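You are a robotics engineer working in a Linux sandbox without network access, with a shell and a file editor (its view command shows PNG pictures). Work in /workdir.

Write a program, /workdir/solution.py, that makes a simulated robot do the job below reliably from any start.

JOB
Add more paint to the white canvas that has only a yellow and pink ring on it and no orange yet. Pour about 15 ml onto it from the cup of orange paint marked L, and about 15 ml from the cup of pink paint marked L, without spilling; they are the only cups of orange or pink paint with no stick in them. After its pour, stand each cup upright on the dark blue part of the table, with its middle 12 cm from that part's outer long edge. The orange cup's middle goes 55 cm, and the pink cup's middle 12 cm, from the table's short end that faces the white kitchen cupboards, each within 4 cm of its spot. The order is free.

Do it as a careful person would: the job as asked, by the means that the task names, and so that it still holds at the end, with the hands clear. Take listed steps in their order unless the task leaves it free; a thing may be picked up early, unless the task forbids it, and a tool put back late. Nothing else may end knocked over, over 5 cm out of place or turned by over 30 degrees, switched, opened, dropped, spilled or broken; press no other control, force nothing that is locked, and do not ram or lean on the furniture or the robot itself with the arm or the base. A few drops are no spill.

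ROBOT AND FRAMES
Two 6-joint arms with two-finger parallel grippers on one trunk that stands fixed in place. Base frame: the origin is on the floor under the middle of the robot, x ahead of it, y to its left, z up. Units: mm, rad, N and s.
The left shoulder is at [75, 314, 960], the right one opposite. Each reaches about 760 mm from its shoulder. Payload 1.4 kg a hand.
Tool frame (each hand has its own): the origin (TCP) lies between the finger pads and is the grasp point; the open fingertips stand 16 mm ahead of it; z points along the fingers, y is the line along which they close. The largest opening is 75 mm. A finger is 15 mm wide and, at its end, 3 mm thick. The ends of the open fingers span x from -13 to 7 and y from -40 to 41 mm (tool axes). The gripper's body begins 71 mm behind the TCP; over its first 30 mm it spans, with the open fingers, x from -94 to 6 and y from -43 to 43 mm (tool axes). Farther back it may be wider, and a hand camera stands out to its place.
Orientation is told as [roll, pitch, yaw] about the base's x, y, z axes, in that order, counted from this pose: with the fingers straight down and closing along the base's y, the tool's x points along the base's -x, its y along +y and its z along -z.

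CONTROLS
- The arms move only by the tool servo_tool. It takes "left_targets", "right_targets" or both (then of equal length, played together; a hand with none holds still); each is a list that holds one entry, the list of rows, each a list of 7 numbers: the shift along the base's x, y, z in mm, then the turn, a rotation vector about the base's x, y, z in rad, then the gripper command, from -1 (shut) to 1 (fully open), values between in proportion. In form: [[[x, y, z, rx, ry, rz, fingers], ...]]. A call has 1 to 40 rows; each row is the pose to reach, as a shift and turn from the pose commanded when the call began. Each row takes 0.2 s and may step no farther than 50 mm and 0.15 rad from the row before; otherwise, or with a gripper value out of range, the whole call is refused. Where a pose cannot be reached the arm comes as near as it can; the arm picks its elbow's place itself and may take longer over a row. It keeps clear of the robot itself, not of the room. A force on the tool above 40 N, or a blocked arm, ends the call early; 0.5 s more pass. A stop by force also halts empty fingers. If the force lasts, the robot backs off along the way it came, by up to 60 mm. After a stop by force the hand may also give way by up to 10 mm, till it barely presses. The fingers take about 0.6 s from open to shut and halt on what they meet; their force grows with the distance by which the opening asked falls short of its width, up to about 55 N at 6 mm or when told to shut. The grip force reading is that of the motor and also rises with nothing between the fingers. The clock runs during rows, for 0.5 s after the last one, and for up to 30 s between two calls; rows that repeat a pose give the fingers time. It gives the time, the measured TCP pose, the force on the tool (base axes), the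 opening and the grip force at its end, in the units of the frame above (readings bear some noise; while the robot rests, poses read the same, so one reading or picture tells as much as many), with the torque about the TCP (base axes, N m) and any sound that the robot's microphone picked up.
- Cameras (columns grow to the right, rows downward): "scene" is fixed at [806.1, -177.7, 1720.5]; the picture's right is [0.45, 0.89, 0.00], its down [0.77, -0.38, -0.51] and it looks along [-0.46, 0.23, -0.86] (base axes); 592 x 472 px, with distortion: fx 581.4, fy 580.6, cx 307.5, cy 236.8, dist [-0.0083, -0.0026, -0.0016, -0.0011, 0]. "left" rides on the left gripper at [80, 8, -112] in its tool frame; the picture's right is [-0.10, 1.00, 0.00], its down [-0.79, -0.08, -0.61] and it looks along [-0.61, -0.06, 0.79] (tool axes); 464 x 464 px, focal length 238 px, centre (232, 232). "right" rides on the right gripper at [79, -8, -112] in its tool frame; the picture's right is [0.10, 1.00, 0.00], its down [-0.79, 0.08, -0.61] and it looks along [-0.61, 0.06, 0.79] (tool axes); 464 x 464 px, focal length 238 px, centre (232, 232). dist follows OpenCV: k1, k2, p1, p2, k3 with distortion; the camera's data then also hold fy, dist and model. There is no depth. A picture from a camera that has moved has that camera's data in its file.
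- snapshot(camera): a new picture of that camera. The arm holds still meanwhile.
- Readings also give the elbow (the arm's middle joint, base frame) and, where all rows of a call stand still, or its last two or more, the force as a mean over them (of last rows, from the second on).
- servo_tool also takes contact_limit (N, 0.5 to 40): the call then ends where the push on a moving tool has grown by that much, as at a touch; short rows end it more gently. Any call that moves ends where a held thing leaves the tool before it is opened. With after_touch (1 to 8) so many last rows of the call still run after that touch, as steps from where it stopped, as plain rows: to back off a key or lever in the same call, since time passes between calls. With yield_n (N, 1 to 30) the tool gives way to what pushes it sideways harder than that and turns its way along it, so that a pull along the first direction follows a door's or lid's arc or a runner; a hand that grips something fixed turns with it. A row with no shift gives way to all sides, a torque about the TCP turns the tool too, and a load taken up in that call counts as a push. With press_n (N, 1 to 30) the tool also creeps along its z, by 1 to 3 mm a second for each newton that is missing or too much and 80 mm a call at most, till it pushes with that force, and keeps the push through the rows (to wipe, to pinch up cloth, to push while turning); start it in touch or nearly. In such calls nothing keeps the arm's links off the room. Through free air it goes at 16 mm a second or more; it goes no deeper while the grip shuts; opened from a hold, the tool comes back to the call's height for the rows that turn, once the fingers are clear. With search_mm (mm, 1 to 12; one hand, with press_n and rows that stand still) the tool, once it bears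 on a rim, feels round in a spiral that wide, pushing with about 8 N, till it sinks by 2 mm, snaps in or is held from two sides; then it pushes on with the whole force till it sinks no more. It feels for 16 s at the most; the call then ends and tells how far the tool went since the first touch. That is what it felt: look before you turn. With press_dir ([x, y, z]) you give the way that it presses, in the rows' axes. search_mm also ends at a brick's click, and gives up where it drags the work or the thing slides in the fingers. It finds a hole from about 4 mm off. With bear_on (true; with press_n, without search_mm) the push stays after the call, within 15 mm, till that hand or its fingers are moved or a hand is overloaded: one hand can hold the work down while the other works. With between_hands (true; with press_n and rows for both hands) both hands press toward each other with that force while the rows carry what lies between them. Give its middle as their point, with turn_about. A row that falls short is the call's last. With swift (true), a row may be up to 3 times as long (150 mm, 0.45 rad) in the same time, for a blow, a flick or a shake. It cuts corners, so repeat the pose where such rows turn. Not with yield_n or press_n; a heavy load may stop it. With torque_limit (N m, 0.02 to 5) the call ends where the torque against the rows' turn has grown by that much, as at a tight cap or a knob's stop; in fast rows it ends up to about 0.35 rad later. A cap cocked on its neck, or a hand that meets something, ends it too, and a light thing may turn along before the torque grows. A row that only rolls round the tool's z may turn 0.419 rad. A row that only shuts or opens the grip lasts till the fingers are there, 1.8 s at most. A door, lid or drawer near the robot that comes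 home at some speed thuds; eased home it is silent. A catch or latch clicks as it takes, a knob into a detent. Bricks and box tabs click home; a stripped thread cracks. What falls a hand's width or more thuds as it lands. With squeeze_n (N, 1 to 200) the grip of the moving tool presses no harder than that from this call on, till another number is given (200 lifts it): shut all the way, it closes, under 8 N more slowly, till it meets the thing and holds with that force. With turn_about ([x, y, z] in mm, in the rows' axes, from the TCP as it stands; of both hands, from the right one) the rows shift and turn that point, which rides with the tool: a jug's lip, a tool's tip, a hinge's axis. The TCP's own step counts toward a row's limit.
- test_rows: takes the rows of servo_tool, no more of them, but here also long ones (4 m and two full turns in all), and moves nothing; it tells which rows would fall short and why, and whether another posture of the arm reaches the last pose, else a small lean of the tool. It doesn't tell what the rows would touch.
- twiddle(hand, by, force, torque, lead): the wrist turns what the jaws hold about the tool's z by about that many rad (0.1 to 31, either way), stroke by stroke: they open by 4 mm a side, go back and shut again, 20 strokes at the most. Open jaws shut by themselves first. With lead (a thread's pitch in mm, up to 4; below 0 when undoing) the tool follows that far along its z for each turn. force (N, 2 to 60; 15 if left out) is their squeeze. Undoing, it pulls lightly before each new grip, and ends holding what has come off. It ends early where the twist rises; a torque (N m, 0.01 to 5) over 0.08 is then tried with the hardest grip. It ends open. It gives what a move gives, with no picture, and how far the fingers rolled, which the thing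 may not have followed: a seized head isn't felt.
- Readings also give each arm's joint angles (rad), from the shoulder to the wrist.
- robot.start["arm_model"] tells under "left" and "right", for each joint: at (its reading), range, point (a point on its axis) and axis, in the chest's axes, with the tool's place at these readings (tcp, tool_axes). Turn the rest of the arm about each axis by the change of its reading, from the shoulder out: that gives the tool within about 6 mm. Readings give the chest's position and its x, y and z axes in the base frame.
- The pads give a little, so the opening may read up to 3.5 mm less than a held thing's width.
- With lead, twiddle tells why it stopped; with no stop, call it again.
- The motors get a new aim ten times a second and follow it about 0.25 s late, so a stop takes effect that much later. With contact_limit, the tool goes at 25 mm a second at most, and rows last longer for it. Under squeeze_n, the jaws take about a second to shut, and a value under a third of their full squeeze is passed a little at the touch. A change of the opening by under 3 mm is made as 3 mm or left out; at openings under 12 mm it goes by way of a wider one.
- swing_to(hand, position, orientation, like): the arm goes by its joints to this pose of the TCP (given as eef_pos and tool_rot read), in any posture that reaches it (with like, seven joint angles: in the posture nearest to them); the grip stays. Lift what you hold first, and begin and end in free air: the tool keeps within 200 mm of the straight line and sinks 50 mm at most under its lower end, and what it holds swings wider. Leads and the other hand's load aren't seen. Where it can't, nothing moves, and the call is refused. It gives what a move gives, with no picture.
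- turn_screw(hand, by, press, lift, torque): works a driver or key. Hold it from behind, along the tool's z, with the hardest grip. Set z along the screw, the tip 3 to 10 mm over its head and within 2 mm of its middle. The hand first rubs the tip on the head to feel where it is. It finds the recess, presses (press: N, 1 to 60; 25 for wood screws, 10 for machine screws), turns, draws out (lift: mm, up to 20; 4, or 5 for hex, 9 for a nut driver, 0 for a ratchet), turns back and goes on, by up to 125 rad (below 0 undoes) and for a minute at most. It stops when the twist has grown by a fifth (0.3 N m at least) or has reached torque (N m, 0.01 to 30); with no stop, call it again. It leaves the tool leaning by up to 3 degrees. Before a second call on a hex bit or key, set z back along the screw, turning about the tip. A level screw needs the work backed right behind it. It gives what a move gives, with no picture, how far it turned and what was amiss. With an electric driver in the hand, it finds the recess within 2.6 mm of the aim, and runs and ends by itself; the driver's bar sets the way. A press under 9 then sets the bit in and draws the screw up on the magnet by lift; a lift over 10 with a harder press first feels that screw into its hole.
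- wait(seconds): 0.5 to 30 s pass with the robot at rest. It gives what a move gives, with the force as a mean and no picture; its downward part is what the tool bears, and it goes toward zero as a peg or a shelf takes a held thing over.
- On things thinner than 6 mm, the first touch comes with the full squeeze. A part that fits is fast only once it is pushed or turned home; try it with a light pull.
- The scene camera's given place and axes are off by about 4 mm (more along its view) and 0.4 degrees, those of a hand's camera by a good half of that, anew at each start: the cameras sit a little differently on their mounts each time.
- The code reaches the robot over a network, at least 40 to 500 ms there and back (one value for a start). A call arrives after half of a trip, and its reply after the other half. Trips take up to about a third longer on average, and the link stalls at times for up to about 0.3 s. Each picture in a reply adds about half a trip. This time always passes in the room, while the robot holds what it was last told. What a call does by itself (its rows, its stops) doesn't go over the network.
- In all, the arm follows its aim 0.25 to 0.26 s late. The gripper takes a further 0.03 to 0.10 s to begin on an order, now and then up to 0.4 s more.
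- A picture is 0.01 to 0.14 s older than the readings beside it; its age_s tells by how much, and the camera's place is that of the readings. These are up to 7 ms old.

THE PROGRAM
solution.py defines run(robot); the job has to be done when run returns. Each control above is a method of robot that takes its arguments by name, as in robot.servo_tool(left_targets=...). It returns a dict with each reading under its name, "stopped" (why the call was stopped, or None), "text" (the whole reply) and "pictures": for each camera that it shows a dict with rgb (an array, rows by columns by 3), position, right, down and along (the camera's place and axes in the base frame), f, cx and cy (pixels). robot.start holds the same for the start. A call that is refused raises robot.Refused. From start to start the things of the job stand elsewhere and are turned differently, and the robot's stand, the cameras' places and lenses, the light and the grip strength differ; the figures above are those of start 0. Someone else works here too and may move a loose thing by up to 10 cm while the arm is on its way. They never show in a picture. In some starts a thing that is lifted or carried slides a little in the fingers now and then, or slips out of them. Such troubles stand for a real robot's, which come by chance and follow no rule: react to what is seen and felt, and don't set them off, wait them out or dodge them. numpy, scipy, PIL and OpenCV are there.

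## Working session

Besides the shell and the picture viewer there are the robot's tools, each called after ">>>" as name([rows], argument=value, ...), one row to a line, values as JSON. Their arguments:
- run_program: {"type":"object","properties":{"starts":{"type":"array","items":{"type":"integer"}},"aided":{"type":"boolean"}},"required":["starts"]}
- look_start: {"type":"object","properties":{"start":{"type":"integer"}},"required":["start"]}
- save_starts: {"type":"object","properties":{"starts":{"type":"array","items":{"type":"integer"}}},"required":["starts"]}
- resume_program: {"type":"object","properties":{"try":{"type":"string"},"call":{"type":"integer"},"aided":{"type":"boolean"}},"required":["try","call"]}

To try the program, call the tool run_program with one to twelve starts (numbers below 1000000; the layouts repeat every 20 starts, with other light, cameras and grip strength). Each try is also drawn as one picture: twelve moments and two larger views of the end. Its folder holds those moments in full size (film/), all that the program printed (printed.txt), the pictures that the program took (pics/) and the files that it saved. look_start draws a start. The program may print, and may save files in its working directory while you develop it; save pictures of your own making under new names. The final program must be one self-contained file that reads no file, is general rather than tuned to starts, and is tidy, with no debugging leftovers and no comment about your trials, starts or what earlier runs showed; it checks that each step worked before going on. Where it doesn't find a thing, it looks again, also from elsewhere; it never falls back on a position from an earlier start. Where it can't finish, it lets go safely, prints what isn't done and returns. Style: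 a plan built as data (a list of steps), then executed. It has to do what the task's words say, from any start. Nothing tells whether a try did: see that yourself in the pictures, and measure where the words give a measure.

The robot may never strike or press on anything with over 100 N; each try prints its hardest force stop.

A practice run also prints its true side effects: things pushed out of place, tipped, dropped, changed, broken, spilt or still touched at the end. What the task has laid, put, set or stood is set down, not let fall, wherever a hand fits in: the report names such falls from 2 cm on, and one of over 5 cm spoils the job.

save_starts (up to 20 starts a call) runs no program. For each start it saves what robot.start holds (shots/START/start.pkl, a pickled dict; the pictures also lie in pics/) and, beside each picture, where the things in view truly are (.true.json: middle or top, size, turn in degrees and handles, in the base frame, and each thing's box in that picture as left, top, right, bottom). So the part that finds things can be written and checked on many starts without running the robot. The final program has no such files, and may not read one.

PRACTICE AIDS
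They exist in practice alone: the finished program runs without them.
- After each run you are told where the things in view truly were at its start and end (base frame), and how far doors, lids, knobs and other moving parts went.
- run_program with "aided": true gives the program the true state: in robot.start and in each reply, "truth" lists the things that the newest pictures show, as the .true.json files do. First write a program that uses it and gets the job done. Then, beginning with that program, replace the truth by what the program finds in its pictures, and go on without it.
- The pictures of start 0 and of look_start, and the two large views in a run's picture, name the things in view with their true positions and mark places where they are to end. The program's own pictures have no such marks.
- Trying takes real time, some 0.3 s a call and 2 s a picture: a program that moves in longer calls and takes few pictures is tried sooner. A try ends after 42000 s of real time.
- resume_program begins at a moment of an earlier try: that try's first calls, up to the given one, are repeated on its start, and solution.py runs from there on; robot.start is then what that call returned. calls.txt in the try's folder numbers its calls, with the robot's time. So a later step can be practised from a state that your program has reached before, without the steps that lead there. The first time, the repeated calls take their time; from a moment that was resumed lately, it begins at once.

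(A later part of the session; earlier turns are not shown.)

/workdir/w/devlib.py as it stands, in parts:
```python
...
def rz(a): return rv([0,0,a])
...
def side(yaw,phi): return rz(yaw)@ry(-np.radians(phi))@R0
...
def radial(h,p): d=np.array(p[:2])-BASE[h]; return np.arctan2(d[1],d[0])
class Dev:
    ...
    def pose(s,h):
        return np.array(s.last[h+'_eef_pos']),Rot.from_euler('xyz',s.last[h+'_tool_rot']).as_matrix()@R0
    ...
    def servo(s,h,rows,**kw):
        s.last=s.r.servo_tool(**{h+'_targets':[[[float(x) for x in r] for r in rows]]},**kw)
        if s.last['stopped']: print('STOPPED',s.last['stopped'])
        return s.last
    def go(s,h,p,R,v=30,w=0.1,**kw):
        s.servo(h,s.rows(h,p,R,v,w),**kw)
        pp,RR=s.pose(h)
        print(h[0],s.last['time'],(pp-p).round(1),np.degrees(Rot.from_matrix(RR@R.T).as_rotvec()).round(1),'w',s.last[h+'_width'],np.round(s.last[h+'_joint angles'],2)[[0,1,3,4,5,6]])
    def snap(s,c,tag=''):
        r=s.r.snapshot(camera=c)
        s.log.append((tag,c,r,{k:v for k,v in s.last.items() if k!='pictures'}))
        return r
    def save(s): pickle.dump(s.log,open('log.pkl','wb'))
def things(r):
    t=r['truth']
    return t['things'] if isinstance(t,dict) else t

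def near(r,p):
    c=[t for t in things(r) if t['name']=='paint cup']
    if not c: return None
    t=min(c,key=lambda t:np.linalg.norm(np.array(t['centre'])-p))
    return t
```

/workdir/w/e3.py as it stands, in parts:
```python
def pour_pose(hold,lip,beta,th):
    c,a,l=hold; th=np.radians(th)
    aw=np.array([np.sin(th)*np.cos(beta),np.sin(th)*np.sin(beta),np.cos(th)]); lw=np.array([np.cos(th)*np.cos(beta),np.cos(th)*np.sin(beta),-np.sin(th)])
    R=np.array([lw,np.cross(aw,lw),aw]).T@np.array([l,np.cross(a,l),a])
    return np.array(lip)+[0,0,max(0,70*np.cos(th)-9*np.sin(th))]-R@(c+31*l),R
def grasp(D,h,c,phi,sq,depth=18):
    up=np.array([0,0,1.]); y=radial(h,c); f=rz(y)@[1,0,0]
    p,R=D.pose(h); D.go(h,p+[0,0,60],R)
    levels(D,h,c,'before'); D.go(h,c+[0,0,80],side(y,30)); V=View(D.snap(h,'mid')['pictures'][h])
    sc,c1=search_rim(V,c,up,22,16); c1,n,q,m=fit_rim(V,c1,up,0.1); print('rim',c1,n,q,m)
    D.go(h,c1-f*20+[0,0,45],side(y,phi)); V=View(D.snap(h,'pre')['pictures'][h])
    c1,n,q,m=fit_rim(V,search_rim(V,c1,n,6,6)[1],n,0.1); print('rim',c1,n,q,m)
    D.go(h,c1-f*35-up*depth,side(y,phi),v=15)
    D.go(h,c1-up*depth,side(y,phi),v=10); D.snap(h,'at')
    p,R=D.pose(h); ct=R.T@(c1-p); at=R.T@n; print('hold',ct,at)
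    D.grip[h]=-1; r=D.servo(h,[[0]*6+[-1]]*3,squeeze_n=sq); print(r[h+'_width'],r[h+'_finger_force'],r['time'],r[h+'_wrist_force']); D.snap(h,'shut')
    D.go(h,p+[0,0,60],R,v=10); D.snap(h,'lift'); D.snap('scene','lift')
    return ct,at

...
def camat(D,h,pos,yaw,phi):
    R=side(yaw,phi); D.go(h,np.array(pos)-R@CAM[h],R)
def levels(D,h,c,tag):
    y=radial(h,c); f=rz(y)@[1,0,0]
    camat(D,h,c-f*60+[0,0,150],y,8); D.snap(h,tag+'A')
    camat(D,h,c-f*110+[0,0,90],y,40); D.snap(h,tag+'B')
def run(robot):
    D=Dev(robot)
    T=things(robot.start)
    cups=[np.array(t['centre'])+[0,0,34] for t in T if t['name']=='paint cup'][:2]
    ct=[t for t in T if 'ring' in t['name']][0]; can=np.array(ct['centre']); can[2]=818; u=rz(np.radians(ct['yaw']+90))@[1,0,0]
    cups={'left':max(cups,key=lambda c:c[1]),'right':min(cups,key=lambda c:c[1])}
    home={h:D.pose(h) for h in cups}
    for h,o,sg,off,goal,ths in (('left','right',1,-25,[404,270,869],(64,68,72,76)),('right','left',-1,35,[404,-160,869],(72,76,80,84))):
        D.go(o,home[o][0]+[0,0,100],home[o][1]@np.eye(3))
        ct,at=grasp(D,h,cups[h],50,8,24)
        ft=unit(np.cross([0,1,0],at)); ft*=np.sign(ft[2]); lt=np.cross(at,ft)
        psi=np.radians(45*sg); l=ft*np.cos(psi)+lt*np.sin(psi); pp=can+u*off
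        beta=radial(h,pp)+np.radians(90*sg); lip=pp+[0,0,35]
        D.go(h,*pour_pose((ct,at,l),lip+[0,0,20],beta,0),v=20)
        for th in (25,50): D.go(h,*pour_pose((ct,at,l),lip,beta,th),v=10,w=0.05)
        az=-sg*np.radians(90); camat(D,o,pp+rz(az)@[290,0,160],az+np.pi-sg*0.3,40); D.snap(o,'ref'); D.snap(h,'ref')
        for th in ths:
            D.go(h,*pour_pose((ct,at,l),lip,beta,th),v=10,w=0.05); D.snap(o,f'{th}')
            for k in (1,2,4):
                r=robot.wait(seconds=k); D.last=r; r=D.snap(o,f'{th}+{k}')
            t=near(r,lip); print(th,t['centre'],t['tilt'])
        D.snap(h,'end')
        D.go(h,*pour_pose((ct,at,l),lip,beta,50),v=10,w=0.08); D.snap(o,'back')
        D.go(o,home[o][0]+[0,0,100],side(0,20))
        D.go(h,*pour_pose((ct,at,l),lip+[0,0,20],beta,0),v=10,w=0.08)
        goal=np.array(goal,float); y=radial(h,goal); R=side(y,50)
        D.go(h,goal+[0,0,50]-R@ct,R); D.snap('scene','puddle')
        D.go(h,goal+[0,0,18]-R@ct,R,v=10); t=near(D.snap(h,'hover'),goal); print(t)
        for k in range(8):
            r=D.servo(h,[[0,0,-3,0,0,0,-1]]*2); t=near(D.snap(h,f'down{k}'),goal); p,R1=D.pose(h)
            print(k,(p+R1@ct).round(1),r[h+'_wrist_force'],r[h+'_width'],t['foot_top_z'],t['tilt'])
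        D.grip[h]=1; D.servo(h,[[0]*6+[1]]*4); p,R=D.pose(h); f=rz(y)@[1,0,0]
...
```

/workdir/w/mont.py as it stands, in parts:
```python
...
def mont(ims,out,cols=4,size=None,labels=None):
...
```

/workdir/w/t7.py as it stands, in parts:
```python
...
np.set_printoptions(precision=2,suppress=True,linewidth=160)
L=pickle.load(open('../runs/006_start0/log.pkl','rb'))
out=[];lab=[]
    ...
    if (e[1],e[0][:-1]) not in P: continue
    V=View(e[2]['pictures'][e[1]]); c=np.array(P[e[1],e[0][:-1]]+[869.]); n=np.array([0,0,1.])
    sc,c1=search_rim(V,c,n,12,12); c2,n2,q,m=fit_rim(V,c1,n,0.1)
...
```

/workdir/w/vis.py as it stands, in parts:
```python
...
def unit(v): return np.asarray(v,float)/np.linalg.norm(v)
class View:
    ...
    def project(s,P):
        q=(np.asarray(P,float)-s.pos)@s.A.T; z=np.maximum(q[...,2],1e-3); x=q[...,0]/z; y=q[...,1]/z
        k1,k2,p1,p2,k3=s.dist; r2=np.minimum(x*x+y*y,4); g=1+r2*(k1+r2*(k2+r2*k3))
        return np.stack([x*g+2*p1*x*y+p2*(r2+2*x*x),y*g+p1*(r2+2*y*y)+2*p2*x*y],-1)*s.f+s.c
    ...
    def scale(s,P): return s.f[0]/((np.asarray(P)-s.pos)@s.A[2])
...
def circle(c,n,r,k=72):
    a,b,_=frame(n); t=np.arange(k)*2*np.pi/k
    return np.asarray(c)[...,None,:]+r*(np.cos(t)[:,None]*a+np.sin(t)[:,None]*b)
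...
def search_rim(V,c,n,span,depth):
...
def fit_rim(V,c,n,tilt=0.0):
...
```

View /workdir/w/a.png

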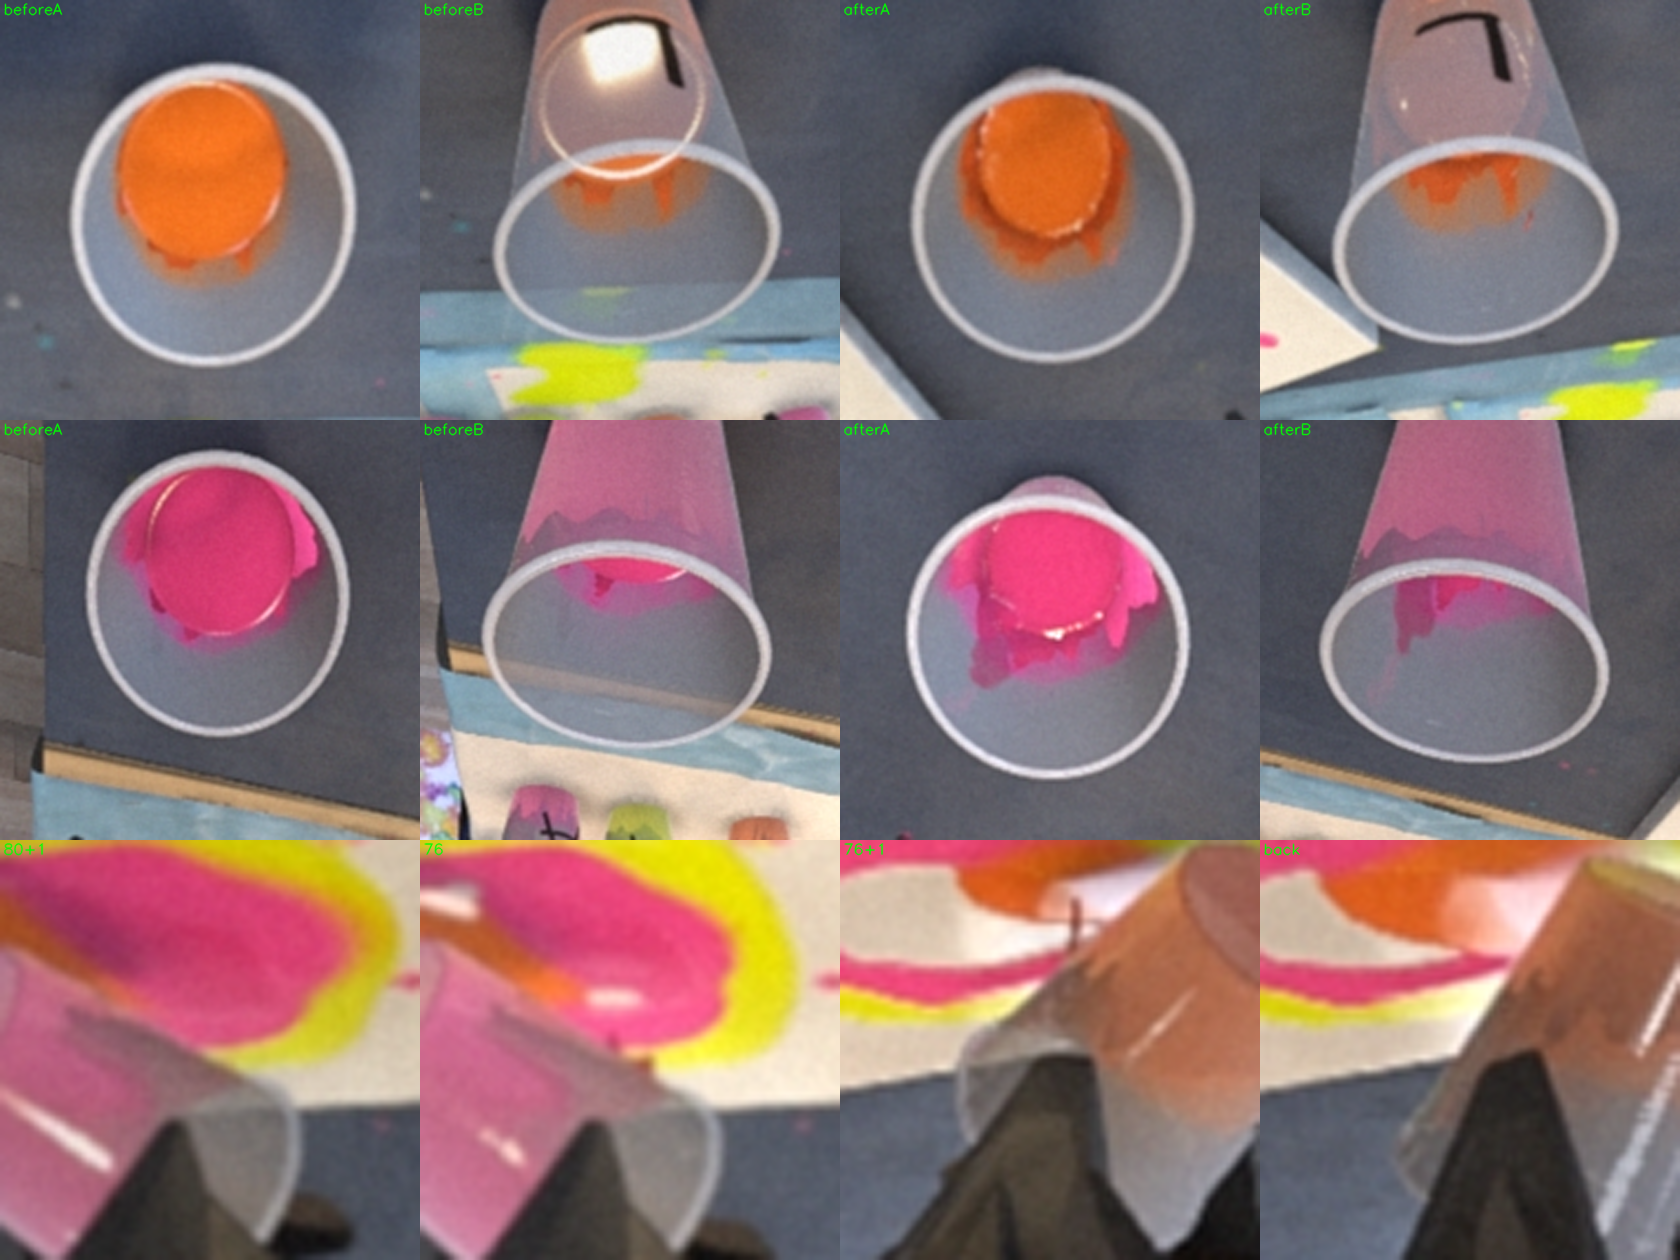

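```bash
cd /workdir/w; cat > t8.py <<'EOF'
from vis import *; from mont import *; import pickle
np.set_printoptions(precision=2,suppress=True,linewidth=160)
L=pickle.load(open('../runs/006_start0/log.pkl','rb'))
out=[];lab=[]
P={('left','before'):[477,344],('right','before'):[500,-218],('left','after'):[410,269],('right','after'):[410,-160]}
for e in L:
    if (e[1],e[0][:-1]) not in P: continue
    V=View(e[2]['pictures'][e[1]]); c=np.array(P[e[1],e[0][:-1]]+[869.]); n=np.array([0,0,1.])
    sc,c1=search_rim(V,c,n,30,16); c2,n2,q,m=fit_rim(V,c1,n,0.1)
    # unwrap the inner wall: azimuth x depth
    d=np.arange(30,75,0.25); r=30.5-9.5*d/69
    Pt=np.array([circle(c2-n2*di,n2,ri,360) for di,ri in zip(d,r)])
    uv=V.project(Pt).astype(np.float32)
    im=cv2.remap(img(e),uv[...,0],uv[...,1],cv2.INTER_CUBIC); im=cv2.resize(im,None,fx=1.2,fy=2)
    for k in range(35,75,5):
        y=int((k-30)*8); cv2.line(im,(0,y),(10,y),(0,255,0),1); cv2.putText(im,str(k),(12,y+4),0,0.4,(0,255,0),1)
    out.append(im); lab.append(e[0])
mont(out,'a.png',4,None,lab)
EOF
python3 t8.py
```

```text
(no output)
```

View /workdir/w/a.png

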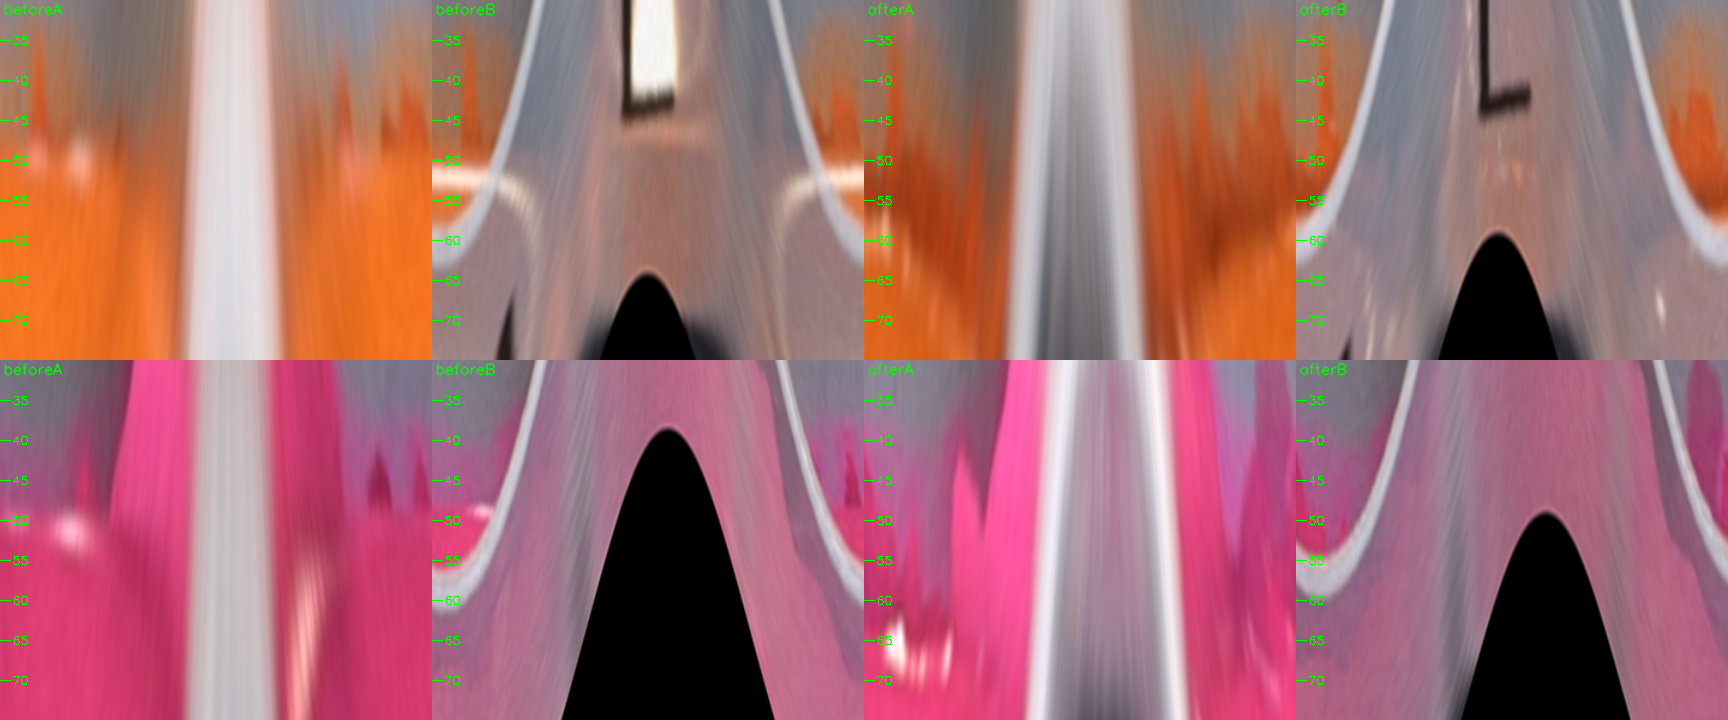

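```bash
cd /workdir; python3 - <<'EOF'
s=open('w/e3.py').read()
s=s[:s.index('def levels')]
s=s.replace("D.go(h,c1-up*depth,side(y,phi),v=10)","D.go(h,c1-up*depth-f*3,side(y,phi),v=10)")
s+='''
def levels(D,h,c,tag):
    y=radial(h,c); f=rz(y)@[1,0,0]
    camat(D,h,c-f*70+[0,0,125],y,8); D.snap(h,tag+'A')
    camat(D,h,c-f*135+[0,0,55],y,40); D.snap(h,tag+'B')
    p,R=D.pose(h); D.go(h,p+[0,0,40],R)
def put(D,h,ct,goal):
    goal=np.array(goal,float); y=radial(h,goal); R=side(y,50)
    D.go(h,goal+[0,0,50]-R@ct,R); D.go(h,goal+[0,0,10]-R@ct,R,v=10); D.go(h,goal+[0,0,-6]-R@ct,R,v=4)
    D.grip[h]=1; D.servo(h,[[0]*6+[1]]*4); p,R=D.pose(h); f=rz(y)@[1,0,0]
    D.go(h,p-f*35,R,v=10); D.go(h,p-f*35+[0,0,80],R)
def run(robot):
    D=Dev(robot)
    T=things(robot.start)
    cups=[np.array(t['centre'])+[0,0,34] for t in T if t['name']=='paint cup'][:2]
    cups={'left':max(cups,key=lambda c:c[1]),'right':min(cups,key=lambda c:c[1])}
    home={h:D.pose(h) for h in cups}
    for h,o,sg,pp,goal,plan in (('left','right',1,[480,420,800],[404,270,869],((76,8),)),('right','left',-1,[510,-170,800],[380,-190,869],((100,20),))):
        ct,at=grasp(D,h,cups[h],50,8,20); pp=np.array(pp,float)
        ft=unit(np.cross([0,1,0],at)); ft*=np.sign(ft[2]); lt=np.cross(at,ft)
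        psi=np.radians(30*sg); l=ft*np.cos(psi)+lt*np.sin(psi)
        beta=radial(h,pp)+np.radians(85*sg); lip=pp+[0,0,40]
        D.go(h,*pour_pose((ct,at,l),lip+[0,0,20],beta,0),v=20); D.snap(h,'t0')
        for th in (25,50): D.go(h,*pour_pose((ct,at,l),lip,beta,th),v=10,w=0.05); D.snap(h,f't{th}')
        for th,w in plan:
            D.go(h,*pour_pose((ct,at,l),lip,beta,th),v=10,w=0.05); D.snap(h,f't{th}'); D.snap('scene',f't{th}')
            r=robot.wait(seconds=w); D.last=r; r=D.snap(h,f't{th}+'); D.snap('scene',f't{th}+')
            t=near(r,lip); print(th,t['centre'],t['tilt'])
        D.go(h,*pour_pose((ct,at,l),lip,beta,50),v=10,w=0.08); D.snap(h,'back')
        D.go(h,*pour_pose((ct,at,l),lip+[0,0,20],beta,0),v=10,w=0.08); D.snap(h,'back0')
        put(D,h,ct,goal); levels(D,h,np.array(goal,float),'after'); robot.wait(seconds=30); levels(D,h,np.array(goal,float),'later')
        camat(D,h,pp-rz(radial(h,pp))@[110,0,-190],radial(h,pp),10); D.snap(h,'top')
        D.go(h,home[h][0]+[0,0,100],side(0,20))
    D.save()
'''
open('w/e4.py','w').write(s)
EOF
cat w/devlib.py w/vis.py w/e4.py > solution.py
```

```text
(no output)
```

>>> run_program(starts=[0], aided=true)

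```text
start 0: the program ran to its end; ended at 219 s after 108 calls; force stops 0; side effects: spilled 37 ml or g; something was spilt; picture: runs/007_start0/film.png
truly, at the start (base frame, mm): paint cup middle [477.0, 344.0, 835.0], turned -130.0 degrees; ring patterned canvas middle [435.0, 79.0, 809.0], turned -71.0 degrees; paint cup middle [500.0, -218.0, 835.0], turned 141.0 degrees; paint cup middle [722.0, -228.0, 837.0], turned -90.0 degrees; paint cup middle [728.0, -163.0, 837.0], turned -90.0 degrees; paint cup middle [720.0, -77.0, 837.0], turned -90.0 degrees; orange-tipped cup-a stirring stick middle [725.0, -61.0, 856.0], turned -108.0 degrees
truly, at the end (base frame, mm): paint cup middle [410.0, 267.0, 835.0], turned -137.0 degrees; ring patterned canvas middle [435.0, 79.0, 809.0], turned -71.0 degrees; paint cup middle [381.0, -187.0, 835.0], turned 148.0 degrees; paint cup middle [722.0, -228.0, 837.0], turned -90.0 degrees; pink-tipped cup-a stirring stick middle [736.0, -225.0, 854.0], turned -168.0 degrees; paint cup middle [728.0, -163.0, 837.0], turned -90.0 degrees; paint cup middle [720.0, -77.0, 837.0], turned -90.0 degrees; orange-tipped cup-a stirring stick middle [725.0, -61.0, 856.0], turned -108.0 degrees
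 75.0 [0.2  0.87 0.86 1.25 1.57 0.02]
r 108.9 [ 4.5  1.1 -4.7] [-0.1  0.2  0.1] w 75.0 [0.21 0.32 1.95 0.17 1.58 0.01]
r 110.2 [-3.8 -0.3 -5.8] [-0.2  0.8  0. ] w 75.0 [0.21 0.27 1.87 0.32 1.58 0.01]
r 111.3 [0.1 1.9 7.8] [ 0.2 -1.   0. ] w 75.0 [0.19 0.35 1.55 0.7  1.57 0.  ]
rim [ 497.832 -221.759  868.805] [0.013 0.027 1.   ] 1.0 0.035892300562453336
r 113.1 [ 2.4 -0.6 -5.2] [-0.   1.1 -0. ] w 75.0 [ 0.17  0.13  2.18 -0.03  1.56 -0.01]
rim [ 497.848 -220.025  867.005] [0.009 0.022 1.   ] 0.9083333333333333 0.19694288473202126
r 115.0 [ 0.3 -1.   7.7] [ 0.3 -1.1  0.1] w 75.0 [ 0.18  0.2   2.4  -0.35  1.56 -0.01]
r 116.5 [-1.7 -0.5 -1.5] [-0.  -0.2  0.2] w 75.0 [ 0.18  0.32  2.26 -0.32  1.56 -0.01]
hold [-19.572   0.163 -10.106] [-0.776  0.018 -0.63 ]
52.1 6.8 119.9 [-2.0, 0.4, 0.8]
r 122.1 [ -3.4  -0.8 -10.6] [-0.4  1.6 -0.3] w 52.1 [ 0.18  0.19  2.17 -0.07  1.57 -0.  ]
r 124.9 [1.2 2.2 7.7] [-0.4 -1.   0.8] w 52.1 [0.57 0.5  1.6  0.63 2.4  1.06]
r 127.6 [ 0.5  0.5 -5.1] [-0.9  0.8 -0.2] w 52.1 [0.42 0.5  1.6  0.65 1.95 1.13]
r 130.2 [0.4 0.4 5. ] [-0.2 -0.1 -0.4] w 52.1 [0.24 0.49 1.62 0.63 1.48 1.15]
r 134.7 [ 0.9 -0.   2. ] [-0.2 -0.6 -0.9] w 52.1 [-0.04  0.83  1.5   0.65  0.59  1.14]
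100 [502.0, -145.0, 879.0] 100
r 158.6 [ 0.6 -0.3 -4.8] [0.8 1.3 0.2] w 52.1 [0.23 0.52 1.61 0.63 1.44 1.14]
r 161.9 [-2.4 -0.3  5.6] [ 0.3 -0.2  0.3] w 52.1 [0.56 0.49 1.61 0.64 2.39 1.07]
r 165.0 [ 1.7  1.8 -2.9] [-0.1 -0.5 -0.1] w 52.1 [ 0.34 -0.2   2.59 -0.12  1.58  0.  ]
r 166.5 [ 0.7 -0.4  3.6] [ 0.1 -0.3  0.1] w 52.1 [ 0.33 -0.09  2.67 -0.31  1.57 -0.  ]
r 168.3 [2.  0.7 3.2] [ 0.3 -0.8  0.1] w 52.1 [ 0.33 -0.02  2.7  -0.43  1.57 -0.  ]
r 171.4 [3.4 1.2 0.9] [ 0.1 -0.3  0. ] w 75.0 [ 0.33 -0.15  2.83 -0.42  1.57 -0.  ]
r 172.8 [-4.1 -1.4 -5.9] [-0.3  0.9 -0. ] w 75.0 [ 0.33 -0.45  2.64  0.1   1.57 -0.  ]
r 175.2 [-0.1 -2.   6.3] [ 0.2 -0.7 -0.3] w 75.0 [0.35 0.4  1.64 0.94 1.57 0.02]
r 177.3 [ 2.   2.3 -2.9] [0.  0.6 0.3] w 75.0 [ 0.36 -0.08  2.4   0.13  1.58  0.02]
r 178.6 [-1.1 -0.9 -2.4] [-0.1  0.1 -0.1] w 75.0 [ 0.36 -0.15  2.3   0.31  1.59  0.02]
r 211.1 [-0.7  1.3  4.8] [ 0.  -0.9  0.3] w 75.0 [0.36 0.4  1.65 0.94 1.58 0.02]
r 213.2 [ 0.8  0.1 -1.7] [-0.1  0.8 -0.1] w 75.0 [ 0.36 -0.08  2.4   0.14  1.58  0.02]
r 214.4 [-0.4 -0.8 -4.5] [-0.   0.1 -0.1] w 75.0 [ 0.36 -0.15  2.3   0.31  1.58  0.02]
r 216.4 [0.5 2.8 9. ] [ 0.3 -1.   0.2] w 75.0 [0.3  0.76 1.07 1.12 1.57 0.02]
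r 218.7 [ 2.  -2.4 -4.6] [-0.5  0.3 -0.1] w 75.0 [-0.    0.1   1.71  0.98  1.58 -0.01]
```

```bash
cd /workdir/w; grep -E "^(hold|[0-9])" ../runs/007_start0/printed.txt | head -4; cat > t7.py <<'EOF'
from vis import *; from mont import *; import pickle
np.set_printoptions(precision=2,suppress=True,linewidth=160)
L=pickle.load(open('../runs/007_start0/log.pkl','rb'))
out=[];lab=[]
for h,t,c in [('left',t,c) for t,c in (('beforeA',[477,344]),('afterA',[410,267]),('laterA',[410,267]),('beforeB',[477,344]),('afterB',[410,267]))]+[('right','afterA',[381,-187])]:
    e=[e for e in L if e[1]==h and e[0]==t][0]
    V=View(e[2]['pictures'][e[1]]); c=np.array(c+[869.]); n=np.array([0,0,1.])
    sc,c1=search_rim(V,c,n,20,12); c2,n2,q,m=fit_rim(V,c1,n,0.1)
    u,v=V.project(c2-[0,0,20 if t[-1]=='A' else 35]).astype(int); w=int(50*V.scale(c2)); v=max(v,w)
    out.append(img(e)[v-w:v+w,u-w:u+w]); lab.append(e[0])
for t in ('t0','t50','t76','t76+','back0'):
    e=[e for e in L if e[1]=='left' and e[0]==t][0]; out.append(img(e)[120:310,137:327]); lab.append(t)
e=[e for e in L if e[1]=='left' and e[0]=='top'][0]; out.append(img(e)[40:300,100:360]); lab.append('top')
mont(out,'a.png',4,(420,420),lab)
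EOF
python3 t7.py
```

```text
hold [-20.234  -0.623 -10.789] [-0.746 -0.007 -0.666]
51.2 16.4 17.5 [-4.9, 0.2, 1.4]
76 [489.0, 375.0, 860.0] 75
hold [-19.572   0.163 -10.106] [-0.776  0.018 -0.63 ]
```

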